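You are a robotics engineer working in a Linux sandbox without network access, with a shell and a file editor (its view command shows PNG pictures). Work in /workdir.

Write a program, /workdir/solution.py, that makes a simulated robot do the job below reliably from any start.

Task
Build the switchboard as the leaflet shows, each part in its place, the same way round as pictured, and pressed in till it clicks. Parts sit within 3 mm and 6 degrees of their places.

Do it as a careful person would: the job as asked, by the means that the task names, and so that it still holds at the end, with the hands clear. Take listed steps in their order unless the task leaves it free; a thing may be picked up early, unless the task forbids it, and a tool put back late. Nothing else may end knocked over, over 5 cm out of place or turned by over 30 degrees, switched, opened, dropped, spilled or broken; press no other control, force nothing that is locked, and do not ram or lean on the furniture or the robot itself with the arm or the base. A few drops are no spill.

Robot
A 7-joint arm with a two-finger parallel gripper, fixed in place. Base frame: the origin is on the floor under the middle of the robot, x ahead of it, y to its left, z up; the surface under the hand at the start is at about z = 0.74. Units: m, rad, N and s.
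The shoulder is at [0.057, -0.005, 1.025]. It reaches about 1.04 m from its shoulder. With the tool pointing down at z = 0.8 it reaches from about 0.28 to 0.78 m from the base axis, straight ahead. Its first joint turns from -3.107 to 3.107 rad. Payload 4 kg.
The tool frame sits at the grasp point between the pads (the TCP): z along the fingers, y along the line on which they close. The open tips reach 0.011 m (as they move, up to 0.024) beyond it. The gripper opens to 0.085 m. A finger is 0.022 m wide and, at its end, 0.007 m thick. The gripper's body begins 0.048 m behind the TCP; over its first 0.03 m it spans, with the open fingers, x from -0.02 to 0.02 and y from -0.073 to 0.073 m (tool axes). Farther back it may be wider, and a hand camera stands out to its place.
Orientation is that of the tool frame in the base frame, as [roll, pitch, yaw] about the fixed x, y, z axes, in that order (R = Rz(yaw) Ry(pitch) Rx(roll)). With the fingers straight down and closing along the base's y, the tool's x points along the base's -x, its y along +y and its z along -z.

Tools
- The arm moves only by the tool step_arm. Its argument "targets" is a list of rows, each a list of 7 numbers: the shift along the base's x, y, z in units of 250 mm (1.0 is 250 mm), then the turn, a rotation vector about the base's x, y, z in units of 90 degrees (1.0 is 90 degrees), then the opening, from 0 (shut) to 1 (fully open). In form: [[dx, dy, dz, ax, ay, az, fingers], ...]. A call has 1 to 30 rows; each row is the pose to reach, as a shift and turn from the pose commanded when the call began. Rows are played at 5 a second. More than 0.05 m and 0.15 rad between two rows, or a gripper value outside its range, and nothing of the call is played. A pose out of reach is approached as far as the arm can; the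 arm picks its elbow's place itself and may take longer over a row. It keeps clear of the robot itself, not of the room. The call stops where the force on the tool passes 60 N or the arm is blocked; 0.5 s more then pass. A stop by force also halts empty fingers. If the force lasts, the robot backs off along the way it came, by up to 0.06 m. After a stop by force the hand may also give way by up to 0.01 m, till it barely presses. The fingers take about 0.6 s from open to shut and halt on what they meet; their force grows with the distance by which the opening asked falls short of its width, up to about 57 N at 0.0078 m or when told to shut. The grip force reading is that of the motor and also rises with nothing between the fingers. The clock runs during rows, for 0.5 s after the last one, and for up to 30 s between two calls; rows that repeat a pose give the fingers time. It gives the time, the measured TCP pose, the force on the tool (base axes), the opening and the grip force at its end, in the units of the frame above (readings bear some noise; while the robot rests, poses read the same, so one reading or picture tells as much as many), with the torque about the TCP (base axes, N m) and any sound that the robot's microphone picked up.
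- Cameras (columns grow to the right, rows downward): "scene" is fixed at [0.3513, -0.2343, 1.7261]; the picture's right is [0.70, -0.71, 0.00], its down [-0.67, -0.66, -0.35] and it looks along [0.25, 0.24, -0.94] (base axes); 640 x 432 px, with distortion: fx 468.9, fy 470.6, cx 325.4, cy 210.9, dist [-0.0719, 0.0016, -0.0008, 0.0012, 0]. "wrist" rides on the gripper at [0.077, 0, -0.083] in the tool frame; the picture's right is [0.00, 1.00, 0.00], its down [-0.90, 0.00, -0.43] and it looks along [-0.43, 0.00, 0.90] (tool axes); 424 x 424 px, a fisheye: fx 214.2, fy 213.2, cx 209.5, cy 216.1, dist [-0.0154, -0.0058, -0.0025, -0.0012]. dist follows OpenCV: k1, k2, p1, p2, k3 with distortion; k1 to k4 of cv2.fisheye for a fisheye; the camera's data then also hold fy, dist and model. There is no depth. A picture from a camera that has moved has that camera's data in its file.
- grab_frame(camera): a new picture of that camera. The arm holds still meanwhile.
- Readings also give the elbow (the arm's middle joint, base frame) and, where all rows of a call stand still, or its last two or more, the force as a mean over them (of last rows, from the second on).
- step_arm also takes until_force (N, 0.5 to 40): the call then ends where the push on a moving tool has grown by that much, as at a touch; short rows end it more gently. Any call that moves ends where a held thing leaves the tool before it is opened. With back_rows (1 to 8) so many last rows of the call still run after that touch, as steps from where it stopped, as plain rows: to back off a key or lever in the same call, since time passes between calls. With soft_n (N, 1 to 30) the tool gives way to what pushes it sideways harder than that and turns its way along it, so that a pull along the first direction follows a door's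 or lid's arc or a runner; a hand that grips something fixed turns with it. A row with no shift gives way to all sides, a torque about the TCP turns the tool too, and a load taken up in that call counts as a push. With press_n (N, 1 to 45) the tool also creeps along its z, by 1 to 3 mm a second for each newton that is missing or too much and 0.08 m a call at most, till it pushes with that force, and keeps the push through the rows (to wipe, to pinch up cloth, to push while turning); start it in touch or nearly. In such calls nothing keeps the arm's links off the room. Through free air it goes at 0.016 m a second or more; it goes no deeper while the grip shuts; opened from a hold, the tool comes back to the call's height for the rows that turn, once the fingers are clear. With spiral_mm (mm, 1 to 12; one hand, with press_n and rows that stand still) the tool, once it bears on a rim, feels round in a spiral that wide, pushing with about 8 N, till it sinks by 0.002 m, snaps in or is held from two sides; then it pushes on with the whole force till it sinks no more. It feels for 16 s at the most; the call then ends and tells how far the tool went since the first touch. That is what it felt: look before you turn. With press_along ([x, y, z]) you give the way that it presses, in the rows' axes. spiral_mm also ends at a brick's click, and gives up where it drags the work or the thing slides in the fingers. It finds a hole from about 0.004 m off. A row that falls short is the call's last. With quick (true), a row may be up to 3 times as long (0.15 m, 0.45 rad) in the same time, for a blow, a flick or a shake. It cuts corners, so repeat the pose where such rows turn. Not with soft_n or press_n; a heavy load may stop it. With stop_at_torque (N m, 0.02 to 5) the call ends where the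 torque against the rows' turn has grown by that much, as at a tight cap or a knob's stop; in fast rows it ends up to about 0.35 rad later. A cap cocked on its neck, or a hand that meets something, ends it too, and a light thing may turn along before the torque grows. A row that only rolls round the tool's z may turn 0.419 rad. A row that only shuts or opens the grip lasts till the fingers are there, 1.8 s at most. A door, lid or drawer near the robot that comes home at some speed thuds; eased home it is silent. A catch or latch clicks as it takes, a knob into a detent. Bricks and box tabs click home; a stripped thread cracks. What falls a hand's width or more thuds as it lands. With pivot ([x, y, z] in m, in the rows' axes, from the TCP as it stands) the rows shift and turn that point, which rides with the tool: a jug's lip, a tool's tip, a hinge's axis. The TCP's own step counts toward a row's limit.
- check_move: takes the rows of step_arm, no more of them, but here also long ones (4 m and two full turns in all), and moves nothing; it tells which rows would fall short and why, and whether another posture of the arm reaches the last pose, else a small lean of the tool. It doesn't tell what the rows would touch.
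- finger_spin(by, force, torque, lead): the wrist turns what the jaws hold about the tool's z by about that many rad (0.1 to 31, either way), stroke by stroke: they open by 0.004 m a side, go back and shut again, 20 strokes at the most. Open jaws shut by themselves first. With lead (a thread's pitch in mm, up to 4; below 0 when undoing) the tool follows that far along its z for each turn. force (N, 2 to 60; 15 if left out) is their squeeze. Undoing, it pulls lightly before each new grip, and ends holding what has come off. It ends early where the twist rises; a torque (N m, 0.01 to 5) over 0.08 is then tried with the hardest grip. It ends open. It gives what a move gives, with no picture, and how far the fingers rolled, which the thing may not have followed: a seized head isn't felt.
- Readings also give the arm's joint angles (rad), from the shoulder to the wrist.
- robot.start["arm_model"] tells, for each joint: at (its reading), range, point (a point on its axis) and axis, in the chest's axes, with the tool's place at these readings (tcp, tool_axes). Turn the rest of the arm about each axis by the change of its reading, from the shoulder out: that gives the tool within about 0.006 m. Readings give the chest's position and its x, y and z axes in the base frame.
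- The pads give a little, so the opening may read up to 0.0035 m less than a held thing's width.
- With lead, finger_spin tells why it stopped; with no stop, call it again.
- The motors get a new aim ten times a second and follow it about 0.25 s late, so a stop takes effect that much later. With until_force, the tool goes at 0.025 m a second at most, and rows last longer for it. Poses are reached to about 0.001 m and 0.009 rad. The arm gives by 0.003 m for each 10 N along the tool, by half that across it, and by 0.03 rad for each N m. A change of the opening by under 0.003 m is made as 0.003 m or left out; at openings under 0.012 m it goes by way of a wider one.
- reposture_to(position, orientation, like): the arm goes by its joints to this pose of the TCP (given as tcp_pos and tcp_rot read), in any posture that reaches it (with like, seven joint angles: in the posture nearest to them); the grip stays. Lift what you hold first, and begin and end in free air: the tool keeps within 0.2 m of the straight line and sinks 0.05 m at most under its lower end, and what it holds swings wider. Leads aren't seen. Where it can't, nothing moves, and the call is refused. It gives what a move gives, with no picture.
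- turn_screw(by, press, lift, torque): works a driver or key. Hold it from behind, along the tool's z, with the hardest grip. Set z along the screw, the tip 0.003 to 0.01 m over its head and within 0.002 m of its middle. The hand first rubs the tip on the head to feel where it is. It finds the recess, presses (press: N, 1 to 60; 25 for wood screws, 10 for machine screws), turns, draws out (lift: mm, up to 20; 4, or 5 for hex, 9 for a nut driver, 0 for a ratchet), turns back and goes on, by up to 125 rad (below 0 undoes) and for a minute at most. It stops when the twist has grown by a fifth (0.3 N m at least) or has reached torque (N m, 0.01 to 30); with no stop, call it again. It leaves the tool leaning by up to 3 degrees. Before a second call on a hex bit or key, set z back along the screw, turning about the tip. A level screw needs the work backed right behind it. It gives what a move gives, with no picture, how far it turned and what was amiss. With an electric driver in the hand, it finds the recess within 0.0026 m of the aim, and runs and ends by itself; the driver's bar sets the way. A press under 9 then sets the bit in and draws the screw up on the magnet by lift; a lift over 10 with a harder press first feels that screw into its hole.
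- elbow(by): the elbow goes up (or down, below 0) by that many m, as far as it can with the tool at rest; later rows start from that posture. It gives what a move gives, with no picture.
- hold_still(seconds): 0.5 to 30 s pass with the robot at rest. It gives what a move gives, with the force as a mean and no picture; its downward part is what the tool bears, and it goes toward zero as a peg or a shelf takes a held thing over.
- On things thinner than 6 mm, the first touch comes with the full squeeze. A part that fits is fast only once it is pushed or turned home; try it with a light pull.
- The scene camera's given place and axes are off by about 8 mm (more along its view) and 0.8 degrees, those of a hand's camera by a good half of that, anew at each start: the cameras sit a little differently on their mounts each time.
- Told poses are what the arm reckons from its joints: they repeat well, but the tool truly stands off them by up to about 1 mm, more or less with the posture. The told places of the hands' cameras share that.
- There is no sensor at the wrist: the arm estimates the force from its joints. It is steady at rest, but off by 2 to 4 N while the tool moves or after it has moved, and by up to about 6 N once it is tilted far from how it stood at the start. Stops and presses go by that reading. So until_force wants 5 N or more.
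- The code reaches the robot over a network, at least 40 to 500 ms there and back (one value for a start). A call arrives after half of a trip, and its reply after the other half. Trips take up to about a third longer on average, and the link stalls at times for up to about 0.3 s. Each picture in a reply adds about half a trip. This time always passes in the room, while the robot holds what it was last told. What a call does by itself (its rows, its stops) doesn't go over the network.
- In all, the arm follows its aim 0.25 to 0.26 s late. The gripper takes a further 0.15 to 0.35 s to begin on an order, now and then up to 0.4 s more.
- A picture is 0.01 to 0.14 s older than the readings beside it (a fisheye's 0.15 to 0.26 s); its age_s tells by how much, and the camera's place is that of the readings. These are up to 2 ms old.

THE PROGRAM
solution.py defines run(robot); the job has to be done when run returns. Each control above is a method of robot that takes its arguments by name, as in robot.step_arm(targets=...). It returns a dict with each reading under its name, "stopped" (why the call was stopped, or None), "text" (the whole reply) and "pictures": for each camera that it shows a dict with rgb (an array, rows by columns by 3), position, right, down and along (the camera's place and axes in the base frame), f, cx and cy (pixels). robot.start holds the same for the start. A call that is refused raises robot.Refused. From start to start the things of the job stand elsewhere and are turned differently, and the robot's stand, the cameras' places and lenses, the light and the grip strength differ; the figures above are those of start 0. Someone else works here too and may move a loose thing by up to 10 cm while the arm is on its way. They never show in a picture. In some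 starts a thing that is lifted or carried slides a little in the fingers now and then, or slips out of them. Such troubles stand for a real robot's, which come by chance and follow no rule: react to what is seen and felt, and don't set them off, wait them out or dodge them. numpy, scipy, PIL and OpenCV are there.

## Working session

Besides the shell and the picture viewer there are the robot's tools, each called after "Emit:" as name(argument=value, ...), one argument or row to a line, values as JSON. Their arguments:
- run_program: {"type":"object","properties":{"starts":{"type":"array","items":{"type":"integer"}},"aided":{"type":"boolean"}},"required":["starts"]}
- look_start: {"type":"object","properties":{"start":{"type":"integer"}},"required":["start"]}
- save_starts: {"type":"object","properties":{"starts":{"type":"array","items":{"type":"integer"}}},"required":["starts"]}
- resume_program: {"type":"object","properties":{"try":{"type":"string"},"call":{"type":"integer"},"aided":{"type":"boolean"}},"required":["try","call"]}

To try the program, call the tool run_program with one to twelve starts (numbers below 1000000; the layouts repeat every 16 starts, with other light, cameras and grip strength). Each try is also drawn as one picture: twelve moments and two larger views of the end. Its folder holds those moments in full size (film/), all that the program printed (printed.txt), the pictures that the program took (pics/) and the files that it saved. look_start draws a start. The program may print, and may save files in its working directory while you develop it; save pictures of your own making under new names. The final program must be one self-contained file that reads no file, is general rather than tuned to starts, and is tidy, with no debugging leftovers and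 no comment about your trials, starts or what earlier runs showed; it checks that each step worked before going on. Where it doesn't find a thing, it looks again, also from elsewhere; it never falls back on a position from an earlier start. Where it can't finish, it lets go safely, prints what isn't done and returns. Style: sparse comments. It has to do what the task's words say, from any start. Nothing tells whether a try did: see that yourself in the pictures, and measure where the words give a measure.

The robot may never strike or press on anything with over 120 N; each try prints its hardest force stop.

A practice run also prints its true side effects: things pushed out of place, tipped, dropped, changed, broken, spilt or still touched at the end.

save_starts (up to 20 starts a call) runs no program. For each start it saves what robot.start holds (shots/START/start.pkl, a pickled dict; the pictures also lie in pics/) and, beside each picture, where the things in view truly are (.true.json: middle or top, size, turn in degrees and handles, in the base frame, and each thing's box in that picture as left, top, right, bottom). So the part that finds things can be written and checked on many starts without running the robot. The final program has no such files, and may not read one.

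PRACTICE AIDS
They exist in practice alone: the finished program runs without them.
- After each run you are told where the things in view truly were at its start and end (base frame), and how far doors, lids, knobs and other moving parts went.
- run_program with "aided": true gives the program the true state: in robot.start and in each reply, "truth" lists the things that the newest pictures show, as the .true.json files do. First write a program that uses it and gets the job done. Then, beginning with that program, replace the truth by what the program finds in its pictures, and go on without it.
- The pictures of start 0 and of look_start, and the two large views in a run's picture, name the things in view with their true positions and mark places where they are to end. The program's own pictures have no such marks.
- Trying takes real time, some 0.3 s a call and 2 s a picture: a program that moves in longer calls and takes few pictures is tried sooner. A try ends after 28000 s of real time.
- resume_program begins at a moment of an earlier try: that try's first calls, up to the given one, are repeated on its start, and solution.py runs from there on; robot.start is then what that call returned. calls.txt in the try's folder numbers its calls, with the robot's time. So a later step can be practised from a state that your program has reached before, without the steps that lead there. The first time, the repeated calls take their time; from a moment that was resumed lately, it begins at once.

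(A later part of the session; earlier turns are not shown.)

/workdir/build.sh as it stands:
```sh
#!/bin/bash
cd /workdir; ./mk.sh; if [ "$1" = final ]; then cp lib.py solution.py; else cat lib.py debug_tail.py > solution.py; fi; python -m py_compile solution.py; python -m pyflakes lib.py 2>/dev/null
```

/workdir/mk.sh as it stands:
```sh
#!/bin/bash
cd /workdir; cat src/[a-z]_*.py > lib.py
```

```bash
cd /workdir; awk '/choose  knob/{f=1} f' runs/042_start83/trace.txt | grep "choose\|!!\|##\|search\|refit\|lay\|drag\|  <knob" | cut -c1-220 | head -70; echo; grep -B3 "travel !! NoWay" runs/042_start83/trace.txt | grep "choose\|search\|NoWay" | cut -c1-170 | head -30
```

```text
1492.1 choose  knob [610.7,54.6,797.6 y-90 l-0,0] -> <knob [889.5, -301.4, 747.5] up[0.0, 0.0, 1.0] yaw 6 m 0.71> <grip x w0 o0 c0.0> [802.9,-351.4,740.0 y6 l0,0] False  (2.6s)
1492.1 drag  <knob [889.5, -301.4, 747.5] up[0.0, 0.0, 1.0] yaw 6 m 0.71> <grip x w0 o0 c0.0> [802.9,-351.4,740.0 y6 l0,0]
1498.9  refit <knob [889.5, -301.4, 747.5] up[0.0, 0.0, 1.0] yaw 6 m 0.00>   -> True <knob [888.1, -300.6, 747.5] up[0.0, 0.0, 1.0] yaw 6 m 0.83> pic 120 TRUE d [-0.1, -0.4, -0.5] yaw -76.0 tilt 0 lead 0.00 (0.1s)
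1508.8 choose  knob [610.7,54.6,797.6 y-90 l-0,0] -> <knob [801.4, -350.6, 747.5] up[0.0, 0.0, 1.0] yaw 6 m 0.83> <grip y w24.0 o38.0 c0.9> [372.0,148.0,740.0 y135 l0,0] False  (3.6s)
1508.8 pick  <knob [801.4, -350.6, 747.5] up[0.0, 0.0, 1.0] yaw 6 m 0.83> <grip y w24.0 o38.0 c0.9>
1519.2  refit <knob [801.4, -350.6, 747.5] up[0.0, 0.0, 1.0] yaw 6 m 0.00>   -> True <knob [801.2, -349.8, 747.5] up[0.0, 0.0, 1.0] yaw 6 m 0.86> pic 121 TRUE d [0.8, 0.8, -0.5] yaw -76.0 tilt 0 lead 0.00 (0.1s)
1523.5  refit <knob [801.2, -349.8, 747.5] up[0.0, 0.0, 1.0] yaw 6 m 0.00>   -> True <knob [801.0, -349.7, 747.5] up[0.0, 0.0, 1.0] yaw 5 m 0.78> pic 122 TRUE d [1.0, 0.7, -0.5] yaw -76.0 tilt 0 lead 0.00 (0.1s)
1528.1 lay  [372.0,148.0,740.0 y135 l0,0] 38.0
1542.7 choose  knob [610.7,54.6,797.6 y-90 l-0,0] -> <knob [372.0, 148.0, 747.5] up[0.0, 0.0, 1.0] yaw 135 m 0.86> <grip y w24.0 o38.0 c0.2> [610.7,54.6,797.6 y-90 l-0,0] True  (0.7s)
1542.7 pick  <knob [372.0, 148.0, 747.5] up[0.0, 0.0, 1.0] yaw 135 m 0.86> <grip y w24.0 o38.0 c0.2>
1546.2  refit <knob [372.0, 148.0, 747.5] up[0.0, 0.0, 1.0] yaw 135 m 0.00>   -> True <knob [373.4, 146.7, 747.5] up[0.0, 0.0, 1.0] yaw 135 m 0.89> pic 123 TRUE d [-0.4, 0.3, -0.5] yaw 49.0 tilt 0 lead 0.00 (0.1s)
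1550.5  refit <knob [373.4, 146.7, 747.5] up[0.0, 0.0, 1.0] yaw 135 m 0.00>   -> True <knob [374.1, 146.7, 747.5] up[0.0, 0.0, 1.0] yaw 135 m 0.75> pic 124 TRUE d [-1.1, 0.3, -0.5] yaw 49.0 tilt 0 lead 0.00 (0.0s)
1557.0   ## heard: thud
1557.0   ## stopped stopped in row 11: the held thing left the tool; the commanded pose is now the measured one
1557.0  travel !! Trouble the part left the fingers
1557.0 insert !! Trouble the part left the fingers
1558.5 search 
1558.5  travel !! NoWay no way there
1567.8  travel !! NoWay no way there
          <knob [429.4, 184.1, 752.1] up[-1.0, 0.0, 0.0] yaw -147 m 0.77> TRUE d [0.6, -0.1, -0.1] yaw -58.0 tilt 85 (6.6s)
1626.0 choose  knob [610.7,54.6,797.6 y-90 l-0,0] -> <knob [429.4, 184.1, 752.1] up[-1.0, 0.0, 0.0] yaw -147 m 0.77> <grip y w24.0 o38.0 c0.2> [366.7,153.3,752.1 y-45 l-10,0] False  (2.0s)
1626.0 pick  <knob [429.4, 184.1, 752.1] up[-1.0, 0.0, 0.0] yaw -147 m 0.77> <grip y w24.0 o38.0 c0.2>
1641.5  refit <knob [429.4, 184.1, 752.1] up[-1.0, 0.0, 0.0] yaw -147 m 0.00>   -> True <knob [430.7, 183.4, 752.1] up[-1.0, 0.0, 0.0] yaw -143 m 0.64> pic 141 TRUE d [-0.7, 0.6, -0.1] yaw -58.0 tilt 85 lead 0.00 (0.2s)
1646.0  refit <knob [430.7, 183.4, 752.1] up[-1.0, 0.0, 0.0] yaw -143 m 0.00>   -> True <knob [430.5, 183.4, 752.1] up[-1.0, 0.0, 0.0] yaw -145 m 0.51> pic 142 TRUE d [-0.5, 0.6, -0.1] yaw -58.0 tilt 85 lead 0.00 (0.2s)
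1649.9 lay  [366.7,153.3,752.1 y-45 l-10,0] 38.0
1653.1   ## stopped stopped in row 13: the held thing left the tool; the commanded pose is now the measured one
1653.1  travel !! Trouble the part left the fingers
1653.1 lay !! Trouble the part left the fingers
1654.7 search 
1654.7  travel !! NoWay no way there
1666.2  travel !! NoWay no way there
1666.2  travel !! NoWay no way there
1675.8  travel !! NoWay no way there
          <knob [393.7, 161.6, 747.5] up[0.0, 0.0, -1.0] yaw -111 m 0.86> TRUE d [0.3, 0.4, -0.5] yaw 48.0 tilt 180 (7.6s)
1736.0 choose  knob [610.7,54.6,797.6 y-90 l-0,0] -> <knob [393.7, 161.6, 747.5] up[0.0, 0.0, -1.0] yaw -111 m 0.86> <grip x w24.0 o38.0 c0.2> [372.0,148.0,755.0 y90 l0,0] False  (2.6s)
1736.0 pick  <knob [393.7, 161.6, 747.5] up[0.0, 0.0, -1.0] yaw -111 m 0.86> <grip x w24.0 o38.0 c0.2>
1751.0  refit <knob [393.7, 161.6, 747.5] up[0.0, 0.0, -1.0] yaw -111 m 0.00>   -> True <knob [394.8, 161.1, 747.5] up[0.0, 0.0, -1.0] yaw -112 m 0.82> pic 160 TRUE d [-0.8, 0.9, -0.5] yaw 48.0 tilt 180 lead 0.00 (0.1s)
1755.3  refit <knob [394.8, 161.1, 747.5] up[0.0, 0.0, -1.0] yaw -112 m 0.00>   -> True <knob [395.2, 161.2, 747.5] up[0.0, 0.0, -1.0] yaw -112 m 0.71> pic 161 TRUE d [-1.2, 0.8, -0.5] yaw 48.0 tilt 180 lead 0.00 (0.1s)
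1759.2 lay  [372.0,148.0,755.0 y90 l0,0] 38.0
1768.3 choose  knob [610.7,54.6,797.6 y-90 l-0,0] -> <knob [372.0, 148.0, 747.5] up[0.0, 0.0, -1.0] yaw -90 m 0.86> <grip y w24.0 o38.0 c1.9> [372.0,140.5,752.1 y90 l-10,0] False  (3.0s)
1768.3 pick  <knob [372.0, 148.0, 747.5] up[0.0, 0.0, -1.0] yaw -90 m 0.86> <grip y w24.0 o38.0 c1.9>
1791.8  refit <knob [372.0, 148.0, 747.5] up[0.0, 0.0, -1.0] yaw -90 m 0.00>   -> True <knob [370.6, 148.3, 747.5] up[0.0, 0.0, -1.0] yaw -90 m 0.94> pic 162 TRUE d [0.4, 0.7, -0.5] yaw 70.0 tilt 180 lead 0.00 (0.0s)
1796.0  refit <knob [370.6, 148.3, 747.5] up[0.0, 0.0, -1.0] yaw -90 m 0.00>   -> True <knob [370.2, 148.5, 747.5] up[0.0, 0.0, -1.0] yaw -91 m 0.88> pic 163 TRUE d [0.8, 0.5, -0.5] yaw 70.0 tilt 180 lead 0.00 (0.1s)
1799.6  ## stopped stopped in row 4: the held thing left the tool; the commanded pose is now the measured one
1799.6 pick !! Trouble the part left the fingers
1800.9 search 
1800.9  travel !! NoWay no way there
1811.8  travel !! NoWay no way there
1811.8  travel !! NoWay no way there
1820.7  travel !! NoWay no way there
          <knob [339.8, 226.7, 747.5] up[0.0, 0.0, -1.0] yaw 37 m 0.86> TRUE d [0.2, 0.3, -0.5] yaw 44.0 tilt 180 (9.0s)
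1879.4 choose  knob [610.7,54.6,797.6 y-90 l-0,0] -> <knob [339.8, 226.7, 747.5] up[0.0, 0.0, -1.0] yaw 37 m 0.86> <grip x w24.0 o38.0 c0.2> [372.0,148.0,755.0 y-90 l0,0] False  (3.4s)
1879.4 pick  <knob [339.8, 226.7, 747.5] up[0.0, 0.0, -1.0] yaw 37 m 0.86> <grip x w24.0 o38.0 c0.2>
1897.9  refit <knob [339.8, 226.7, 747.5] up[0.0, 0.0, -1.0] yaw 37 m 0.00>   -> True <knob [340.4, 225.5, 747.5] up[0.0, 0.0, -1.0] yaw 38 m 0.87> pic 181 TRUE d [-0.4, 1.5, -0.5] yaw 44.0 tilt 180 lead 0.00 (0.0s)
1902.1  refit <knob [340.4, 225.5, 747.5] up[0.0, 0.0, -1.0] yaw 38 m 0.00>   -> True <knob [340.7, 225.6, 747.5] up[0.0, 0.0, -1.0] yaw 38 m 0.76> pic 182 TRUE d [-0.7, 1.4, -0.5] yaw 44.0 tilt 180 lead 0.00 (0.1s)
1906.0 lay  [372.0,148.0,755.0 y-90 l0,0] 38.0
1915.9 choose  knob [610.7,54.6,797.6 y-90 l-0,0] -> <knob [372.0, 148.0, 747.5] up[0.0, 0.0, -1.0] yaw 90 m 0.87> <grip y w24.0 o38.0 c1.9> [372.0,155.5,752.1 y-90 l-10,0] False  (2.1s)
1915.9 pick  <knob [372.0, 148.0, 747.5] up[0.0, 0.0, -1.0] yaw 90 m 0.87> <grip y w24.0 o38.0 c1.9>
1927.4  refit <knob [372.0, 148.0, 747.5] up[0.0, 0.0, -1.0] yaw 90 m 0.00>   -> True <knob [370.1, 151.2, 747.5] up[0.0, 0.0, -1.0] yaw 90 m 0.76> pic 183 TRUE d [0.9, -2.2, -0.5] yaw 96.0 tilt 180 lead 0.00 (0.1s)
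1931.8  refit <knob [370.1, 151.2, 747.5] up[0.0, 0.0, -1.0] yaw 90 m 0.00>   -> True <knob [369.8, 153.2, 747.5] up[0.0, 0.0, -1.0] yaw 90 m 0.83> pic 184 TRUE d [1.2, -4.2, -0.5] yaw 96.0 tilt 180 lead 0.00 (0.0s)
1935.4 lay  [372.0,155.5,752.1 y-90 l-10,0] 38.0
1946.2 choose  knob [610.7,54.6,797.6 y-90 l-0,0] -> <knob [372.0, 148.0, 752.1] up[-1.0, 0.0, 0.0] yaw -90 m 0.87> <grip y w24.0 o38.0 c1.9> [372.0,148.0,740.0 y-90 l0,0] False  (2.3s)
1946.2 pick  <knob [372.0, 148.0, 752.1] up[-1.0, 0.0, 0.0] yaw -90 m 0.87> <grip y w24.0 o38.0 c1.9>
1954.7  refit <knob [372.0, 148.0, 752.1] up[-1.0, 0.0, 0.0] yaw -90 m 0.00>   -> True <knob [374.2, 152.5, 752.1] up[-1.0, 0.0, 0.0] yaw -89 m 0.80> pic 185 TRUE d [0.8, -1.5, -0.1] yaw -167.0 tilt 85 lead 0.00 (0.1s)
1958.9  refit <knob [374.2, 152.5, 752.1] up[-1.0, 0.0, 0.0] yaw -89 m 0.00>   -> True <knob [373.9, 155.5, 752.1] up[-1.0, 0.0, 0.0] yaw -88 m 0.82> pic 186 TRUE d [1.1, -4.5, -0.1] yaw -167.0 tilt 85 lead 0.00 (0.1s)
1962.6 lay  [372.0,148.0,740.0 y-90 l0,0] 38.0
1973.6 choose  knob [610.7,54.6,797.6 y-90 l-0,0] -> <knob [372.0, 148.0, 747.5] up[0.0, 0.0, 1.0] yaw -90 m 0.87> <grip y w24.0 o38.0 c0.2> [610.7,54.6,797.6 y60 l0,-0] True  (0.6s)
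1973.6 pick  <knob [372.0, 148.0, 747.5] up[0.0, 0.0, 1.0] yaw -90 m 0.87> <grip y w24.0 o38.0 c0.2>
1984.9  refit <knob [372.0, 148.0, 747.5] up[0.0, 0.0, 1.0] yaw -90 m 0.00>   -> True <knob [373.0, 147.0, 747.5] up[0.0, 0.0, 1.0] yaw -90 m 0.85> pic 187 TRUE d [-1.0, 1.0, -0.5] yaw -114.0 tilt 0 lead 0.00 (0.1s)
1989.2  refit <knob [373.0, 147.0, 747.5] up[0.0, 0.0, 1.0] yaw -90 m 0.00>   -> True <knob [373.0, 147.2, 747.5] up[0.0, 0.0, 1.0] yaw -90 m 0.78> pic 188 TRUE d [-1.0, 0.8, -0.5] yaw -114.0 tilt 0 lead 0.00 (0.1s)

 297.5 search 
 297.5  travel !! NoWay no way there
 362.2 choose  switch [610.9,110.8,765.6 y-90 l-0,0] -> <switch [718.8, -136.7, 750.6] up[1.0, 0.0, 0.07] yaw -30 m 0.82> <grip y w44.3 o58.3 c0.6> [420.0,100.0,740.0 y13
 388.8  travel !! NoWay no way there
 430.4 search 
 430.4  travel !! NoWay no way there
1558.5 search 
1558.5  travel !! NoWay no way there
1567.8  travel !! NoWay no way there
1654.7 search 
1654.7  travel !! NoWay no way there
1666.2  travel !! NoWay no way there
1666.2  travel !! NoWay no way there
1675.8  travel !! NoWay no way there
1800.9 search 
1800.9  travel !! NoWay no way there
1811.8  travel !! NoWay no way there
1811.8  travel !! NoWay no way there
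1820.7  travel !! NoWay no way there
```

```bash
cd /workdir; awk '$1>150 && $1<200' runs/042_start90/trace.txt | cut -c1-220; echo; awk '$1>325 && $1<432' runs/042_start83/trace.txt | grep -v " travel \| fingers  [1-9]" | cut -c1-220
```

```text
 150.6 choose  switch [611.0,256.6,765.4 y-90 l-0,0] -> <switch [525.8, 315.2, 750.6] up[1.0, 0.0, 0.07] yaw 103 m 0.80> <grip y w0 o0 c0.0> [425.4,306.3,749.3 y103 l10,0] False  (6.0s)
 150.6 drag  <switch [525.8, 315.2, 750.6] up[1.0, 0.0, 0.07] yaw 103 m 0.80> <grip y w0 o0 c0.0> [425.4,306.3,749.3 y103 l10,0]
 158.7  travel  [527.5,308.9,857.6 y105 l-0,-20]  -> None tcp [528.4,308.6,857.5 y105 l0,-20] F [-0.0, -1.0, -2.0] w 0.0 clicks 0 q [0.5, 0.7, 0.3, 1.5, -0.6, 1.0, -1.3]  (0.0s)
 158.7  refit <switch [525.8, 315.2, 750.6] up[1.0, 0.0, 0.07] yaw 103 m 0.00>   -> True <switch [525.5, 314.4, 750.6] up[1.0, 0.0, 0.07] yaw 103 m 0.72> pic 20 TRUE d [0.5, -0.4, 0.4] yaw 102.0 tilt 85 lead 0.13 (0.1s)
 162.7  feel  [525.0,316.4,787.1 y105 l0,-20] 5 -> False tcp [525.1,316.1,787.2 y105 l0,-20] F [1.0, -1.0, -1.0] w 0.0 clicks 0 q [0.5, 0.9, 0.2, 1.5, -0.7, 0.9, -1.2]  (0.0s)
 166.7  push  8  -> None tcp [430.8,291.2,785.8 y105 l-0,-20] F [2.0, -1.0, 7.0] w 0.0 clicks 0 q [0.5, 0.7, 0.1, 1.9, -0.8, 0.6, -1.1]  (0.0s)
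 168.1 choose  switch [611.0,256.6,765.4 y-90 l-0,0] -> <switch [428.9, 288.5, 750.6] up[1.0, 0.0, 0.07] yaw 103 m 0.80> <grip y w44.3 o58.3 c0.0> [432.3,191.7,749.3 y-45 l10,0] False  (1.9s)
 168.1 pick  <switch [428.9, 288.5, 750.6] up[1.0, 0.0, 0.07] yaw 103 m 0.80> <grip y w44.3 o58.3 c0.0>
 171.6  fingers  58.3 -> None tcp [430.4,281.9,848.6 y105 l0,-20] F [0.0, 0.0, -1.0] w 58.0 clicks 0 q [0.6, 0.6, 0.2, 1.8, -0.7, 0.8, -1.2]  (0.0s)
 179.5  travel  [428.5,290.4,837.0 y-77 l0,-14]  -> None tcp [428.3,289.9,835.9 y-77 l0,-14] F [0.0, -1.0, 2.0] w 58.0 clicks 0 q [0.6, 0.7, -0.3, 1.6, 0.5, 1.0, 0.7]  (0.2s)
 179.5  refit <switch [428.9, 288.5, 750.6] up[1.0, 0.0, 0.07] yaw 103 m 0.00>   -> True <switch [431.5, 287.4, 750.6] up[1.0, 0.0, 0.07] yaw 102 m 0.79> pic 21 TRUE d [-0.5, 0.6, 0.4] yaw 103.0 tilt 85 lead 0.13 (0.0s)
 183.3  feel  [432.4,283.2,767.8 y-78 l-0,-14] -> False tcp [432.8,283.0,767.2 y-78 l-0,-14] F [-0.0, -1.0, 0.0] w 58.0 clicks 0 q [0.6, 0.8, -0.2, 1.6, 0.5, 0.9, 0.6]  (0.0s)
 183.3  refit <switch [431.5, 287.4, 750.6] up[1.0, 0.0, 0.07] yaw 102 m 0.00>   -> True <switch [431.7, 287.5, 750.6] up[1.0, 0.0, 0.07] yaw 103 m 0.68> pic 22 TRUE d [-0.7, 0.5, 0.4] yaw 103.0 tilt 85 lead 0.13 (0.0s)
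 185.6  fingers  0 -> None tcp [432.9,283.2,767.6 y-78 l-0,-14] F [-0.0, -1.0, -0.0] w 44.3 clicks 0 q [0.6, 0.8, -0.2, 1.6, 0.5, 0.9, 0.6]  (0.0s)
 187.0 lay  [432.3,191.7,749.3 y-45 l10,0] 58.3
 193.8   ## heard: thud
 193.8   ## stopped stopped in row 14: the held thing left the tool; the commanded pose is now the measured one
 193.8  travel !! Trouble the part left the fingers
 193.8 lay !! Trouble the part left the fingers
 193.8 put_down 
 195.4  fingers  40.099999999999994 -> None tcp [421.5,202.6,836.9 y135 l-0,-14] F [0.0, 1.0, -2.0] w 40.0 clicks 0 q [0.5, 0.6, 0.2, 1.8, -0.4, 0.9, -0.8]  (0.0s)
 195.4 search 
 199.3  travel  [329.0,69.2,883.9 y-154 l0,10]  -> None tcp [329.1,68.7,883.7 y-154 l0,10] F [-0.0, -1.0, -1.0] w 40.0 clicks 0 q [0.2, 0.1, 0.0, 2.4, -0.1, 0.5, 0.3]  (0.0s)

 359.0   lift_elbow  -> None tcp [571.8,120.8,935.7 y-80 l0,20] F [0.0, -1.0, 1.0] w 85.1 clicks 0 q [-0.2, 0.7, -0.4, 1.4, -0.1, 1.1, 1.7]  (0.0s)
 362.2  take_stock   -> None 
 362.2 choose  switch [610.9,110.8,765.6 y-90 l-0,0] -> <switch [718.8, -136.7, 750.6] up[1.0, 0.0, 0.07] yaw -30 m 0.82> <grip y w44.3 o58.3 c0.6> [420.0,100.0,740.0 y135 l0,0] False  (3.1s)
 362.2 pick  <switch [718.8, -136.7, 750.6] up[1.0, 0.0, 0.07] yaw -30 m 0.82> <grip y w44.3 o58.3 c0.6>
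 388.8 choose  switch [610.9,110.8,765.6 y-90 l-0,0] -> <switch [718.8, -136.7, 750.6] up[1.0, 0.0, 0.07] yaw -30 m 0.82> <grip y w44.3 o51.3 c2.6> [420.0,100.0,740.0 y90 l0,0] False  (3.5s)
 388.8 pick  <switch [718.8, -136.7, 750.6] up[1.0, 0.0, 0.07] yaw -30 m 0.82> <grip y w44.3 o51.3 c2.6>
 403.7   rise_to  470 -59.621826297666296 1010   -> None tcp [470.3,-59.5,1010.3 y-50 l0,0] F [-1.0, 0.0, 1.0] w 51.1 clicks 0 q [-0.3, 0.3, -0.2, 1.6, 0.1, 1.2, 2.4]  (0.0s)
 406.3   reposture  [470.0,-59.6,1010.0 y-57 l0,0]  -> None tcp [470.6,-59.5,1010.6 y-57 l0,0] F [-1.0, 0.0, 2.0] w 51.1 clicks 0 q [0.2, 0.3, 0.5, 1.6, -0.2, 1.2, 2.5]  (0.0s)
 420.1  refit <switch [718.8, -136.7, 750.6] up[1.0, 0.0, 0.07] yaw -30 m 0.00>   -> True <switch [720.0, -136.2, 750.6] up[1.0, 0.0, 0.07] yaw -29 m 0.70> pic 46 TRUE d [-1.0, 0.2, 0.4] yaw -30.0 tilt 85 lead 0.15 (0.1s
 424.3  feel  [702.6,-126.5,767.1 y-29 l0,-36] -> False tcp [702.4,-126.8,767.3 y-29 l-0,-36] F [-2.0, -1.0, 1.0] w 51.1 clicks 0 q [0.6, 1.2, 1.2, 1.7, -1.8, 0.7, -2.3]  (0.0s)
 424.3  refit <switch [720.0, -136.2, 750.6] up[1.0, 0.0, 0.07] yaw -29 m 0.00>   -> False <switch [729.0, -161.0, 764.2] up[0.87, 0.15, 0.47] yaw -47 m 0.23> pic 47 TRUE d [-18.0, 123.0, -13.2] yaw -24.0 tilt 85 lead 0.
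 427.2  fingers  0 -> None tcp [702.4,-126.7,767.4 y-29 l-0,-36] F [-2.0, -1.0, 1.0] w 0.0 clicks 0 q [0.6, 1.2, 1.2, 1.7, -1.8, 0.7, -2.3]  (0.0s)
 430.4 pick !! Lost the grip on the switch failed
 430.4 put_down 
 430.4 search 
 430.4   lift_elbow  -> None tcp [689.4,-118.5,832.7 y-29 l-0,-36] F [-1.0, -0.0, 1.0] w 51.4 clicks 0 q [0.6, 1.1, 1.3, 1.8, -1.6, 0.7, -2.4]  (0.0s)
 430.4   lift_elbow  -> None tcp [689.4,-118.5,832.7 y-29 l-0,-36] F [-1.0, -0.0, 1.0] w 51.4 clicks 0 q [0.6, 1.1, 1.3, 1.8, -1.6, 0.7, -2.4]  (0.0s)
```

```bash
cd /workdir; ./build.sh final; cp solution.py sol_043.py; wc -l solution.py; awk 'length>135' solution.py | wc -l; grep -n "truth\|open(\|pickle\|start [0-9]\|debug" solution.py | head; sed -n 1,22p solution.py; grep -n "#" solution.py | grep -v "# -----" | cut -c1-150
```

```text
1914 solution.py
1
"""Builds the switchboard from what the hand camera sees.

Lengths are in mm and poses are 4x4 matrices in the base frame. A part's own frame has its
z up and its y pointing away from the robot when it sits as the leaflet shows it.
"""
from contextlib import suppress
from functools import cache
from itertools import chain, product

import cv2
import numpy as np
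from scipy import ndimage
from scipy.spatial.transform import Rotation

X, Y, Z = np.eye(3)
DOWN = np.diag([-1.0, 1.0, -1.0])
TABLE = 740.0


class Trouble(Exception):
    """A step went wrong and has to be tried anew."""

113:GIVE = 0.55  # mm for each newton of a press
319:# Brightness, coolness and tint against the table's wood: of faces turned up, of the others, and their spread.
589:            # Deep shade is darker still, and warmer from the light that the wood throws back.
806:        # The rim's inner and outer edges are easily mistaken for each other, so neighbouring fits are tried too.
920:        # Thin or shiny things hardly show, so whatever is broad counts as tall.
1130:    # One picture hardly tells distance, so a part counts as slid straight down unless another pose is clearly better.
1342:        # Only the cap's lower edge is far enough from the table to tip a module that lies on its face.
1435:        # The camera sees most of the board from its sides, and keeps clear of things on the left from the right.
1497:# The leaflet's steps in their order, with each part's place in the frame of the box.
1505:# Heights over its place: where a part is looked at, where it first meets the board, and where it is well entered.
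1666:        # A part that was missed here and then found here again is only hard to see from this side.
1783:                # Its cap is square but its body is not.
```

Emit:
run_program(
  starts=[2000,2001,2002,2003,2004,2005,2006,2007],
)

```text
start 2000: the program ran to its end; ended at 1072 s after 559 calls; force stops 1, the hardest at 60 N; side effects: none; picture: runs/043_start2000/film.png
truly, at the start (base frame, m): module frame middle [0.534, -0.011, 0.754], turned -165.0 degrees; light switch module middle [0.723, 0.265, 0.751], turned 113.0 degrees; light switch module middle [0.799, 0.324, 0.751], turned -60.0 degrees; light switch module middle [0.748, -0.001, 0.751], turned 137.0 degrees; light switch module middle [0.683, -0.248, 0.751], turned -131.0 degrees; fan dimmer module middle [0.673, -0.157, 0.761], turned -93.0 degrees; pilot lamp module middle [0.736, 0.189, 0.751], turned 31.0 degrees; fuse module middle [0.693, 0.056, 0.757], turned -88.0 degrees; bell push module middle [0.736, -0.088, 0.757], turned -72.0 degrees; light switch module middle [0.867, -0.223, 0.751], turned -71.0 degrees; socket module middle [0.732, 0.111, 0.756], turned -71.0 degrees; dimmer knob middle [0.687, -0.307, 0.747], turned -91.0 degrees; cover plate middle [0.486, -0.24, 0.752], turned 12.0 degrees; plate rest middle [0.552, -0.219, 0.745], turned -84.0 degrees; plate rest middle [0.572, -0.01, 0.745], turned -90.0 degrees
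truly, at the end (base frame, m): light switch module middle [0.611, 0.211, 0.783], turned -91.0 degrees; light switch module middle [0.611, 0.189, 0.783], turned -90.0 degrees; light switch module middle [0.611, 0.234, 0.783], turned -91.0 degrees; light switch module middle [0.611, 0.256, 0.783], turned -90.0 degrees; fan dimmer module middle [0.611, 0.155, 0.786], turned 90.0 degrees; pilot lamp module middle [0.539, 0.257, 0.782], turned -90.0 degrees; fuse module middle [0.539, 0.234, 0.782], turned -90.0 degrees; bell push module middle [0.539, 0.212, 0.783], turned -90.0 degrees; light switch module middle [0.539, 0.189, 0.783], turned -90.0 degrees; socket module middle [0.539, 0.155, 0.781], turned -90.0 degrees; dimmer knob middle [0.611, 0.155, 0.805], turned 49.0 degrees; cover plate middle [0.575, 0.2, 0.789], turned -90.0 degrees; plate rest middle [0.572, -0.01, 0.745], turned -90.0 degrees; plate rest middle [0.552, -0.219, 0.745], turned -84.0 degrees; inlet elbow middle [0.517, 0.382, 0.77], turned -90.0 degrees
frame: clicked in
switch: clicked in
switch: clicked in
switch: clicked in
switch: clicked in
dimmer: clicked in
bell push: clicked in
fuse: clicked in
lamp: clicked in
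socket: clicked in
switch: clicked in
cover: clicked in
knob: clicked in

start 2001: the program ran to its end; ended at 1459 s after 647 calls; force stops 1, the hardest at 60 N; side effects: none; picture: runs/043_start2001/film.png
truly, at the start (base frame, m): module frame middle [0.468, -0.091, 0.751], turned 178.0 degrees; light switch module middle [0.756, 0.242, 0.751], turned -10.0 degrees; light switch module middle [0.674, 0.181, 0.751], turned -88.0 degrees; light switch module middle [0.656, -0.062, 0.757], turned -102.0 degrees; light switch module middle [0.669, -0.351, 0.751], turned -104.0 degrees; fan dimmer module middle [0.742, -0.212, 0.761], turned -14.0 degrees; pilot lamp module middle [0.742, 0.133, 0.751], turned -143.0 degrees; fuse module middle [0.737, -0.056, 0.757], turned -64.0 degrees; bell push module middle [0.636, -0.143, 0.751], turned 84.0 degrees; light switch module middle [0.804, -0.382, 0.751], turned 172.0 degrees; socket module middle [0.681, 0.02, 0.756], turned -150.0 degrees; dimmer knob middle [0.735, -0.297, 0.747], turned -23.0 degrees; cover plate middle [0.477, -0.342, 0.75], turned 169.0 degrees; inlet elbow middle [0.517, 0.282, 0.77], turned -90.0 degrees; filter housing middle [0.51, 0.359, 0.79], turned 90.0 degrees; filter housing middle [0.597, 0.359, 0.79], turned 90.0 degrees
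truly, at the end (base frame, m): light switch module middle [0.611, 0.089, 0.783], turned -90.0 degrees; light switch module middle [0.611, 0.134, 0.783], turned -90.0 degrees; light switch module middle [0.611, 0.157, 0.783], turned -91.0 degrees; light switch module middle [0.611, 0.112, 0.783], turned -90.0 degrees; fan dimmer module middle [0.611, 0.055, 0.786], turned -90.0 degrees; pilot lamp module middle [0.539, 0.156, 0.782], turned -90.0 degrees; fuse module middle [0.539, 0.134, 0.782], turned 90.0 degrees; bell push module middle [0.539, 0.111, 0.783], turned -90.0 degrees; light switch module middle [0.539, 0.089, 0.783], turned -90.0 degrees; socket module middle [0.539, 0.055, 0.781], turned -90.0 degrees; dimmer knob middle [0.611, 0.055, 0.805], turned 135.0 degrees; cover plate middle [0.575, 0.1, 0.789], turned 90.0 degrees; plate rest middle [0.507, -0.114, 0.745], turned -105.0 degrees; inlet elbow middle [0.517, 0.282, 0.77], turned -90.0 degrees; filter spout middle [0.623, 0.273, 0.828], turned -90.0 degrees; fitting stand middle [0.585, 0.273, 0.752], turned -90.0 degrees
frame: clicked in
switch: clicked in
switch: clicked in
trying again: the switch is no longer there
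switch: clicked in
switch: clicked in
dimmer: clicked in
bell push: clicked in
fuse: clicked in
lamp: clicked in
socket: clicked in
trying again: no way out of here
switch: clicked in
cover: clicked in
knob: clicked in

start 2002: the program ran to its end; ended at 1111 s after 553 calls; force stops 0; side effects: none; picture: runs/043_start2002/film.png
truly, at the start (base frame, m): module frame middle [0.449, -0.018, 0.754], turned 169.0 degrees; light switch module middle [0.7, 0.237, 0.751], turned -103.0 degrees; light switch module middle [0.748, 0.175, 0.751], turned 0.0 degrees; light switch module middle [0.665, 0.127, 0.757], turned 10.0 degrees; light switch module middle [0.723, 0.04, 0.751], turned 102.0 degrees; fan dimmer module middle [0.856, -0.28, 0.761], turned -126.0 degrees; pilot lamp module middle [0.777, 0.34, 0.751], turned 176.0 degrees; fuse module middle [0.646, -0.056, 0.751], turned 128.0 degrees; bell push module middle [0.729, -0.068, 0.757], turned -78.0 degrees; light switch module middle [0.745, -0.169, 0.751], turned 85.0 degrees; socket module middle [0.727, 0.104, 0.756], turned -82.0 degrees; dimmer knob middle [0.709, -0.262, 0.747], turned 72.0 degrees; cover plate middle [0.591, -0.236, 0.754], turned -92.0 degrees; filter housing middle [0.51, 0.459, 0.79], turned 90.0 degrees; inlet elbow middle [0.517, 0.382, 0.77], turned -90.0 degrees; filter housing middle [0.597, 0.459, 0.79], turned 90.0 degrees
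truly, at the end (base frame, m): module frame middle [0.575, 0.2, 0.781], turned -90.0 degrees; light switch module middle [0.611, 0.211, 0.783], turned -90.0 degrees; light switch module middle [0.539, 0.189, 0.783], turned -90.0 degrees; light switch module middle [0.611, 0.256, 0.783], turned -89.0 degrees; light switch module middle [0.611, 0.234, 0.783], turned -90.0 degrees; fan dimmer module middle [0.611, 0.155, 0.786], turned 90.0 degrees; pilot lamp module middle [0.539, 0.257, 0.782], turned 90.0 degrees; fuse module middle [0.539, 0.234, 0.782], turned -90.0 degrees; bell push module middle [0.539, 0.212, 0.783], turned -90.0 degrees; light switch module middle [0.611, 0.189, 0.783], turned -90.0 degrees; socket module middle [0.539, 0.155, 0.781], turned -90.0 degrees; dimmer knob middle [0.611, 0.155, 0.805], turned 7.0 degrees; cover plate middle [0.575, 0.2, 0.789], turned -90.0 degrees; plate rest middle [0.514, -0.017, 0.745], turned -83.0 degrees; plate rest middle [0.591, -0.236, 0.745], turned -92.0 degrees; inlet elbow middle [0.517, 0.382, 0.77], turned -90.0 degrees
frame: clicked in
switch: clicked in
switch: clicked in
switch: clicked in
switch: clicked in
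dimmer: clicked in
bell push: clicked in
fuse: clicked in
lamp: clicked in
socket: clicked in
switch: clicked in
cover: clicked in
knob: clicked in

start 2003: the program ran to its end; ended at 1591 s after 731 calls; force stops 0; side effects: none; picture: runs/043_start2003/film.png
truly, at the start (base frame, m): module frame middle [0.474, -0.089, 0.751], turned 170.0 degrees; light switch module middle [0.729, 0.135, 0.757], turned -86.0 degrees; light switch module middle [0.682, -0.029, 0.751], turned 70.0 degrees; light switch module middle [0.742, -0.148, 0.751], turned -39.0 degrees; light switch module middle [0.705, -0.421, 0.751], turned 72.0 degrees; fan dimmer module middle [0.738, 0.072, 0.761], turned -60.0 degrees; pilot lamp module middle [0.71, 0.222, 0.751], turned 95.0 degrees; fuse module middle [0.72, 0.277, 0.751], turned 66.0 degrees; bell push module middle [0.818, -0.292, 0.751], turned 123.0 degrees; light switch module middle [0.717, -0.295, 0.751], turned 66.0 degrees; socket module middle [0.791, 0.266, 0.756], turned 65.0 degrees; dimmer knob middle [0.888, -0.301, 0.747], turned -76.0 degrees; cover plate middle [0.541, -0.334, 0.754], turned 16.0 degrees; plate rest middle [0.553, -0.13, 0.745], turned -99.0 degrees; plate rest middle [0.572, -0.32, 0.745], turned -90.0 degrees; switchboard leaflet middle [0.884, -0.04, 0.873], turned -90.0 degrees
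truly, at the end (base frame, m): module frame middle [0.575, 0.1, 0.781], turned -90.0 degrees; light switch module middle [0.611, 0.134, 0.783], turned -90.0 degrees; light switch module middle [0.611, 0.156, 0.783], turned -90.0 degrees; light switch module middle [0.611, 0.111, 0.783], turned -90.0 degrees; light switch module middle [0.539, 0.089, 0.783], turned -90.0 degrees; fan dimmer module middle [0.611, 0.055, 0.786], turned 90.0 degrees; pilot lamp module middle [0.539, 0.156, 0.782], turned 90.0 degrees; fuse module middle [0.539, 0.134, 0.782], turned 90.0 degrees; bell push module middle [0.539, 0.111, 0.783], turned -90.0 degrees; light switch module middle [0.611, 0.089, 0.783], turned -90.0 degrees; socket module middle [0.539, 0.055, 0.781], turned -90.0 degrees; dimmer knob middle [0.611, 0.055, 0.805], turned -121.0 degrees; cover plate middle [0.575, 0.1, 0.789], turned -90.0 degrees; plate rest middle [0.549, -0.129, 0.745], turned -98.0 degrees; inlet elbow middle [0.517, 0.282, 0.77], turned -90.0 degrees; filter spout middle [0.623, 0.273, 0.828], turned -90.0 degrees
trying again: something is in the way to the frame
frame: clicked in
switch: clicked in
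switch: clicked in
switch: clicked in
switch: clicked in
dimmer: clicked in
bell push: clicked in
fuse: clicked in
lamp: clicked in
trying again: the part left the fingers
socket: clicked in
switch: clicked in
trying again: the part left the fingers
cover: clicked in
knob: clicked in

start 2004: the program ran to its end; ended at 2110 s after 924 calls; force stops 0; side effects: none; picture: runs/043_start2004/film.png
truly, at the start (base frame, m): module frame middle [0.539, -0.11, 0.754], turned 66.0 degrees; light switch module middle [0.674, 0.207, 0.751], turned 24.0 degrees; light switch module middle [0.791, 0.255, 0.751], turned -131.0 degrees; light switch module middle [0.724, -0.079, 0.751], turned 51.0 degrees; light switch module middle [0.697, -0.204, 0.751], turned 82.0 degrees; fan dimmer module middle [0.7, -0.323, 0.761], turned -69.0 degrees; pilot lamp module middle [0.716, 0.137, 0.751], turned -15.0 degrees; fuse module middle [0.715, 0.068, 0.751], turned -78.0 degrees; bell push module middle [0.742, -0.143, 0.757], turned -96.0 degrees; light switch module middle [0.877, -0.303, 0.751], turned -13.0 degrees; socket module middle [0.693, -0.007, 0.756], turned -111.0 degrees; dimmer knob middle [0.857, -0.371, 0.747], turned -179.0 degrees; cover plate middle [0.548, -0.341, 0.754], turned 82.0 degrees; inlet elbow middle [0.517, 0.282, 0.77], turned -90.0 degrees; filter housing middle [0.51, 0.359, 0.79], turned 90.0 degrees; fitting stand middle [0.585, 0.273, 0.752], turned -90.0 degrees
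truly, at the end (base frame, m): module frame middle [0.575, 0.1, 0.781], turned -90.0 degrees; light switch module middle [0.611, 0.111, 0.783], turned -90.0 degrees; light switch module middle [0.611, 0.089, 0.783], turned -90.0 degrees; light switch module middle [0.611, 0.134, 0.783], turned -90.0 degrees; light switch module middle [0.611, 0.156, 0.783], turned -90.0 degrees; fan dimmer module middle [0.611, 0.055, 0.786], turned 90.0 degrees; pilot lamp module middle [0.539, 0.157, 0.782], turned -90.0 degrees; fuse module middle [0.539, 0.134, 0.782], turned 90.0 degrees; bell push module middle [0.539, 0.112, 0.783], turned -90.0 degrees; light switch module middle [0.539, 0.089, 0.783], turned -90.0 degrees; socket module middle [0.539, 0.055, 0.781], turned -90.0 degrees; dimmer knob middle [0.611, 0.055, 0.805], turned 77.0 degrees; cover plate middle [0.575, 0.1, 0.789], turned 90.0 degrees; plate rest middle [0.563, -0.118, 0.745], turned -93.0 degrees; inlet elbow middle [0.517, 0.282, 0.77], turned -90.0 degrees; filter spout middle [0.623, 0.273, 0.828], turned -90.0 degrees
frame: clicked in
switch: clicked in
switch: clicked in
switch: clicked in
trying again: the part left the fingers
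trying again: something is in the way to the switch
trying again: something is in the way to the switch
trying again: the grip on the switch failed
switch: clicked in
trying again: the part left the fingers
dimmer: clicked in
bell push: clicked in
fuse: clicked in
lamp: clicked in
socket: clicked in
switch: clicked in
cover: clicked in
trying again: the grip on the knob failed
knob: clicked in
a catch let go: pressing the cover again

start 2005: the program ran to its end; ended at 1128 s after 574 calls; force stops 1, the hardest at 60 N; side effects: none; picture: runs/043_start2005/film.png
truly, at the start (base frame, m): module frame middle [0.47, -0.011, 0.753], turned 179.0 degrees; light switch module middle [0.718, 0.291, 0.751], turned 119.0 degrees; light switch module middle [0.716, 0.21, 0.751], turned -38.0 degrees; light switch module middle [0.708, -0.006, 0.757], turned -98.0 degrees; light switch module middle [0.818, -0.284, 0.751], turned 170.0 degrees; fan dimmer module middle [0.71, -0.155, 0.761], turned 48.0 degrees; pilot lamp module middle [0.73, 0.138, 0.751], turned -62.0 degrees; fuse module middle [0.797, -0.192, 0.751], turned -39.0 degrees; bell push module middle [0.741, -0.065, 0.757], turned -92.0 degrees; light switch module middle [0.743, -0.272, 0.757], turned -100.0 degrees; socket module middle [0.71, 0.062, 0.756], turned -95.0 degrees; dimmer knob middle [0.711, -0.325, 0.747], turned 175.0 degrees; cover plate middle [0.55, -0.247, 0.752], turned 173.0 degrees; inlet elbow middle [0.517, 0.382, 0.77], turned -90.0 degrees; filter housing middle [0.51, 0.459, 0.79], turned 90.0 degrees; fitting stand middle [0.585, 0.373, 0.752], turned -90.0 degrees
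truly, at the end (base frame, m): light switch module middle [0.611, 0.211, 0.783], turned -90.0 degrees; light switch module middle [0.611, 0.234, 0.783], turned -90.0 degrees; light switch module middle [0.611, 0.256, 0.783], turned -90.0 degrees; light switch module middle [0.539, 0.189, 0.783], turned -90.0 degrees; fan dimmer module middle [0.611, 0.155, 0.786], turned 90.0 degrees; pilot lamp module middle [0.539, 0.257, 0.782], turned -90.0 degrees; fuse module middle [0.539, 0.234, 0.782], turned 90.0 degrees; bell push module middle [0.539, 0.212, 0.783], turned -90.0 degrees; light switch module middle [0.611, 0.189, 0.783], turned -90.0 degrees; socket module middle [0.539, 0.155, 0.781], turned -90.0 degrees; dimmer knob middle [0.611, 0.155, 0.805], turned 150.0 degrees; cover plate middle [0.575, 0.2, 0.789], turned 90.0 degrees; plate rest middle [0.551, -0.027, 0.745], turned -102.0 degrees; plate rest middle [0.572, -0.22, 0.745], turned -90.0 degrees; inlet elbow middle [0.517, 0.382, 0.77], turned -90.0 degrees
frame: clicked in
switch: clicked in
switch: clicked in
switch: clicked in
switch: clicked in
dimmer: clicked in
bell push: clicked in
fuse: clicked in
lamp: clicked in
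socket: clicked in
switch: clicked in
cover: clicked in
knob: clicked in

start 2006: the program ran to its end; ended at 1908 s after 822 calls; force stops 2, the hardest at 60 N; side effects: none; picture: runs/043_start2006/film.png
truly, at the start (base frame, m): module frame middle [0.556, -0.123, 0.754], turned -91.0 degrees; light switch module middle [0.734, 0.071, 0.751], turned 68.0 degrees; light switch module middle [0.731, -0.072, 0.751], turned -5.0 degrees; light switch module middle [0.673, -0.119, 0.751], turned 98.0 degrees; light switch module middle [0.685, -0.342, 0.751], turned -99.0 degrees; fan dimmer module middle [0.71, -0.246, 0.761], turned 87.0 degrees; pilot lamp module middle [0.724, 0.137, 0.751], turned -88.0 degrees; fuse module middle [0.742, 0.203, 0.751], turned -87.0 degrees; bell push module middle [0.671, -0.048, 0.751], turned 118.0 degrees; light switch module middle [0.885, -0.308, 0.751], turned 136.0 degrees; socket module middle [0.715, 0.015, 0.756], turned -90.0 degrees; dimmer knob middle [0.878, -0.374, 0.747], turned 135.0 degrees; cover plate middle [0.541, -0.335, 0.754], turned -87.0 degrees; plate rest middle [0.541, -0.335, 0.745], turned -87.0 degrees; plate rest middle [0.556, -0.123, 0.745], turned -91.0 degrees
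truly, at the end (base frame, m): module frame middle [0.575, 0.1, 0.781], turned -90.0 degrees; light switch module middle [0.611, 0.111, 0.783], turned -90.0 degrees; light switch module middle [0.611, 0.134, 0.783], turned -90.0 degrees; light switch module middle [0.611, 0.156, 0.783], turned -90.0 degrees; light switch module middle [0.611, 0.089, 0.783], turned -90.0 degrees; fan dimmer module middle [0.611, 0.055, 0.786], turned 90.0 degrees; pilot lamp module middle [0.539, 0.156, 0.782], turned 91.0 degrees; fuse module middle [0.539, 0.134, 0.782], turned 90.0 degrees; bell push module middle [0.539, 0.111, 0.783], turned -90.0 degrees; light switch module middle [0.539, 0.089, 0.783], turned -90.0 degrees; socket module middle [0.539, 0.055, 0.781], turned -90.0 degrees; dimmer knob middle [0.611, 0.055, 0.805], turned 25.0 degrees; cover plate middle [0.575, 0.1, 0.789], turned -90.0 degrees; plate rest middle [0.555, -0.123, 0.745], turned -91.0 degrees; inlet elbow middle [0.517, 0.282, 0.77], turned -90.0 degrees; filter spout middle [0.623, 0.273, 0.828], turned -90.0 degrees
frame: clicked in
switch: clicked in
trying again: the part left the fingers
trying again: the part left the fingers
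switch: clicked in
trying again: the part left the fingers
trying again: the part left the fingers
switch: clicked in
switch: clicked in
trying again: the grip on the dimmer failed
dimmer: clicked in
bell push: clicked in
fuse: clicked in
lamp: clicked in
socket: clicked in
switch: clicked in
cover: clicked in
knob: clicked in

start 2007: the program ran to its end; ended at 1592 s after 679 calls; force stops 0; side effects: none; picture: runs/043_start2007/film.png
truly, at the start (base frame, m): module frame middle [0.486, -0.074, 0.751], turned 159.0 degrees; light switch module middle [0.808, 0.249, 0.751], turned -114.0 degrees; light switch module middle [0.737, 0.144, 0.751], turned -51.0 degrees; light switch module middle [0.713, -0.212, 0.751], turned 116.0 degrees; light switch module middle [0.766, -0.322, 0.751], turned 42.0 degrees; fan dimmer module middle [0.867, -0.314, 0.761], turned -20.0 degrees; pilot lamp module middle [0.67, 0.117, 0.751], turned -172.0 degrees; fuse module middle [0.703, -0.098, 0.751], turned 146.0 degrees; bell push module middle [0.699, -0.156, 0.757], turned -94.0 degrees; light switch module middle [0.666, -0.332, 0.751], turned -122.0 degrees; socket module middle [0.728, -0.02, 0.756], turned -27.0 degrees; dimmer knob middle [0.742, -0.402, 0.747], turned -117.0 degrees; cover plate middle [0.463, -0.277, 0.754], turned -91.0 degrees; plate rest middle [0.487, -0.316, 0.745], turned -110.0 degrees; plate rest middle [0.561, -0.119, 0.745], turned -110.0 degrees
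truly, at the end (base frame, m): light switch module middle [0.539, 0.089, 0.783], turned -90.0 degrees; light switch module middle [0.611, 0.112, 0.783], turned -90.0 degrees; light switch module middle [0.611, 0.157, 0.783], turned -90.0 degrees; light switch module middle [0.611, 0.089, 0.783], turned -90.0 degrees; fan dimmer module middle [0.611, 0.055, 0.786], turned 90.0 degrees; pilot lamp module middle [0.539, 0.156, 0.782], turned -90.0 degrees; fuse module middle [0.539, 0.134, 0.782], turned -90.0 degrees; bell push module middle [0.539, 0.111, 0.783], turned -90.0 degrees; light switch module middle [0.611, 0.134, 0.783], turned -90.0 degrees; socket module middle [0.539, 0.055, 0.781], turned -90.0 degrees; dimmer knob middle [0.611, 0.055, 0.805], turned 167.0 degrees; cover plate middle [0.575, 0.1, 0.789], turned -90.0 degrees; plate rest middle [0.561, -0.119, 0.745], turned -110.0 degrees; inlet elbow middle [0.517, 0.282, 0.77], turned -90.0 degrees; filter spout middle [0.623, 0.273, 0.828], turned -90.0 degrees; fitting stand middle [0.585, 0.273, 0.752], turned -90.0 degrees
frame: clicked in
switch: clicked in
switch: clicked in
switch: clicked in
switch: clicked in
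dimmer: clicked in
bell push: clicked in
fuse: clicked in
lamp: clicked in
socket: clicked in
trying again: the grip on the switch failed
switch: clicked in
cover: clicked in
knob: clicked in
```

View /workdir/runs/043_start2004/film.png

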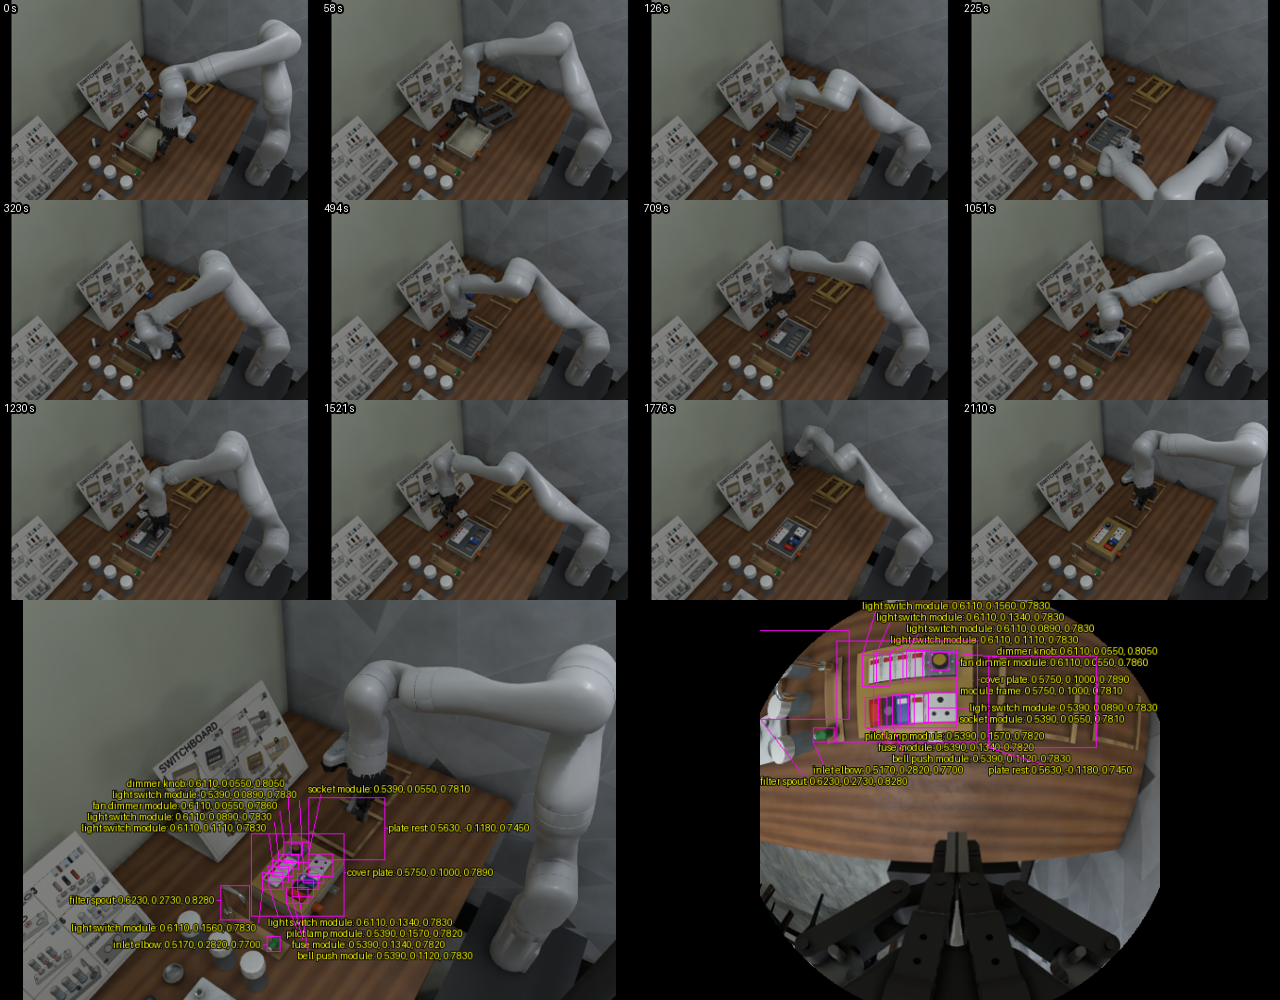

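```bash
cd /workdir; tail -62 runs/043_start2004/calls.txt | awk '{printf "%s %s %s | ", $1,$2,$4} END{print ""}'; ls runs/043_start2004/pics | tail -16; ls runs/043_start2004/pics | wc -l
```

```text
863 1984.4 grab_frame | 864 1988.0 step_arm | 865 1988.2 grab_frame | 866 1991.7 step_arm | 867 1991.9 grab_frame | 868 1995.4 step_arm | 869 1995.7 grab_frame | 870 1999.3 step_arm | 871 1999.5 grab_frame | 872 2002.9 step_arm | 873 2003.1 grab_frame | 874 2014.2 step_arm | 875 2018.5 step_arm | 876 2022.4 step_arm | 877 2022.6 grab_frame | 878 2024.3 step_arm | 879 2026.7 step_arm | 880 2026.9 grab_frame | 881 2028.7 step_arm | 882 2030.2 step_arm | 883 2033.7 step_arm | 884 2036.8 step_arm | 885 2038.0 step_arm | 886 2040.4 step_arm | 887 2041.9 step_arm | 888 2043.4 step_arm | 889 2046.7 step_arm | 890 2047.0 grab_frame | 891 2048.6 step_arm | 892 2051.0 step_arm | 893 2051.2 grab_frame | 894 2053.1 step_arm | 895 2054.6 step_arm | 896 2059.4 step_arm | 897 2063.9 step_arm | 898 2064.1 grab_frame | 899 2066.5 step_arm | 900 2066.8 grab_frame | 901 2068.8 step_arm | 902 2070.2 step_arm | 903 2071.1 step_arm | 904 2072.4 step_arm | 905 2073.7 step_arm | 906 2075.3 step_arm | 907 2077.2 step_arm | 908 2078.4 step_arm | 909 2080.1 step_arm | 910 2082.4 step_arm | 911 2084.8 step_arm | 912 2087.1 step_arm | 913 2089.4 step_arm | 914 2090.5 step_arm | 915 2091.8 step_arm | 916 2093.0 step_arm | 917 2094.9 step_arm | 918 2096.1 step_arm | 919 2097.5 step_arm | 920 2099.8 step_arm | 921 2102.1 step_arm | 922 2103.3 step_arm | 923 2104.6 step_arm | 924 2109.6 step_arm | 
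932_wrist.json
932_wrist.png
934_wrist.json
934_wrist.png
938_wrist.json
938_wrist.png
941_wrist.json
941_wrist.png
951_wrist.json
951_wrist.png
954_wrist.json
954_wrist.png
959_wrist.json
959_wrist.png
961_wrist.json
961_wrist.png
426
```

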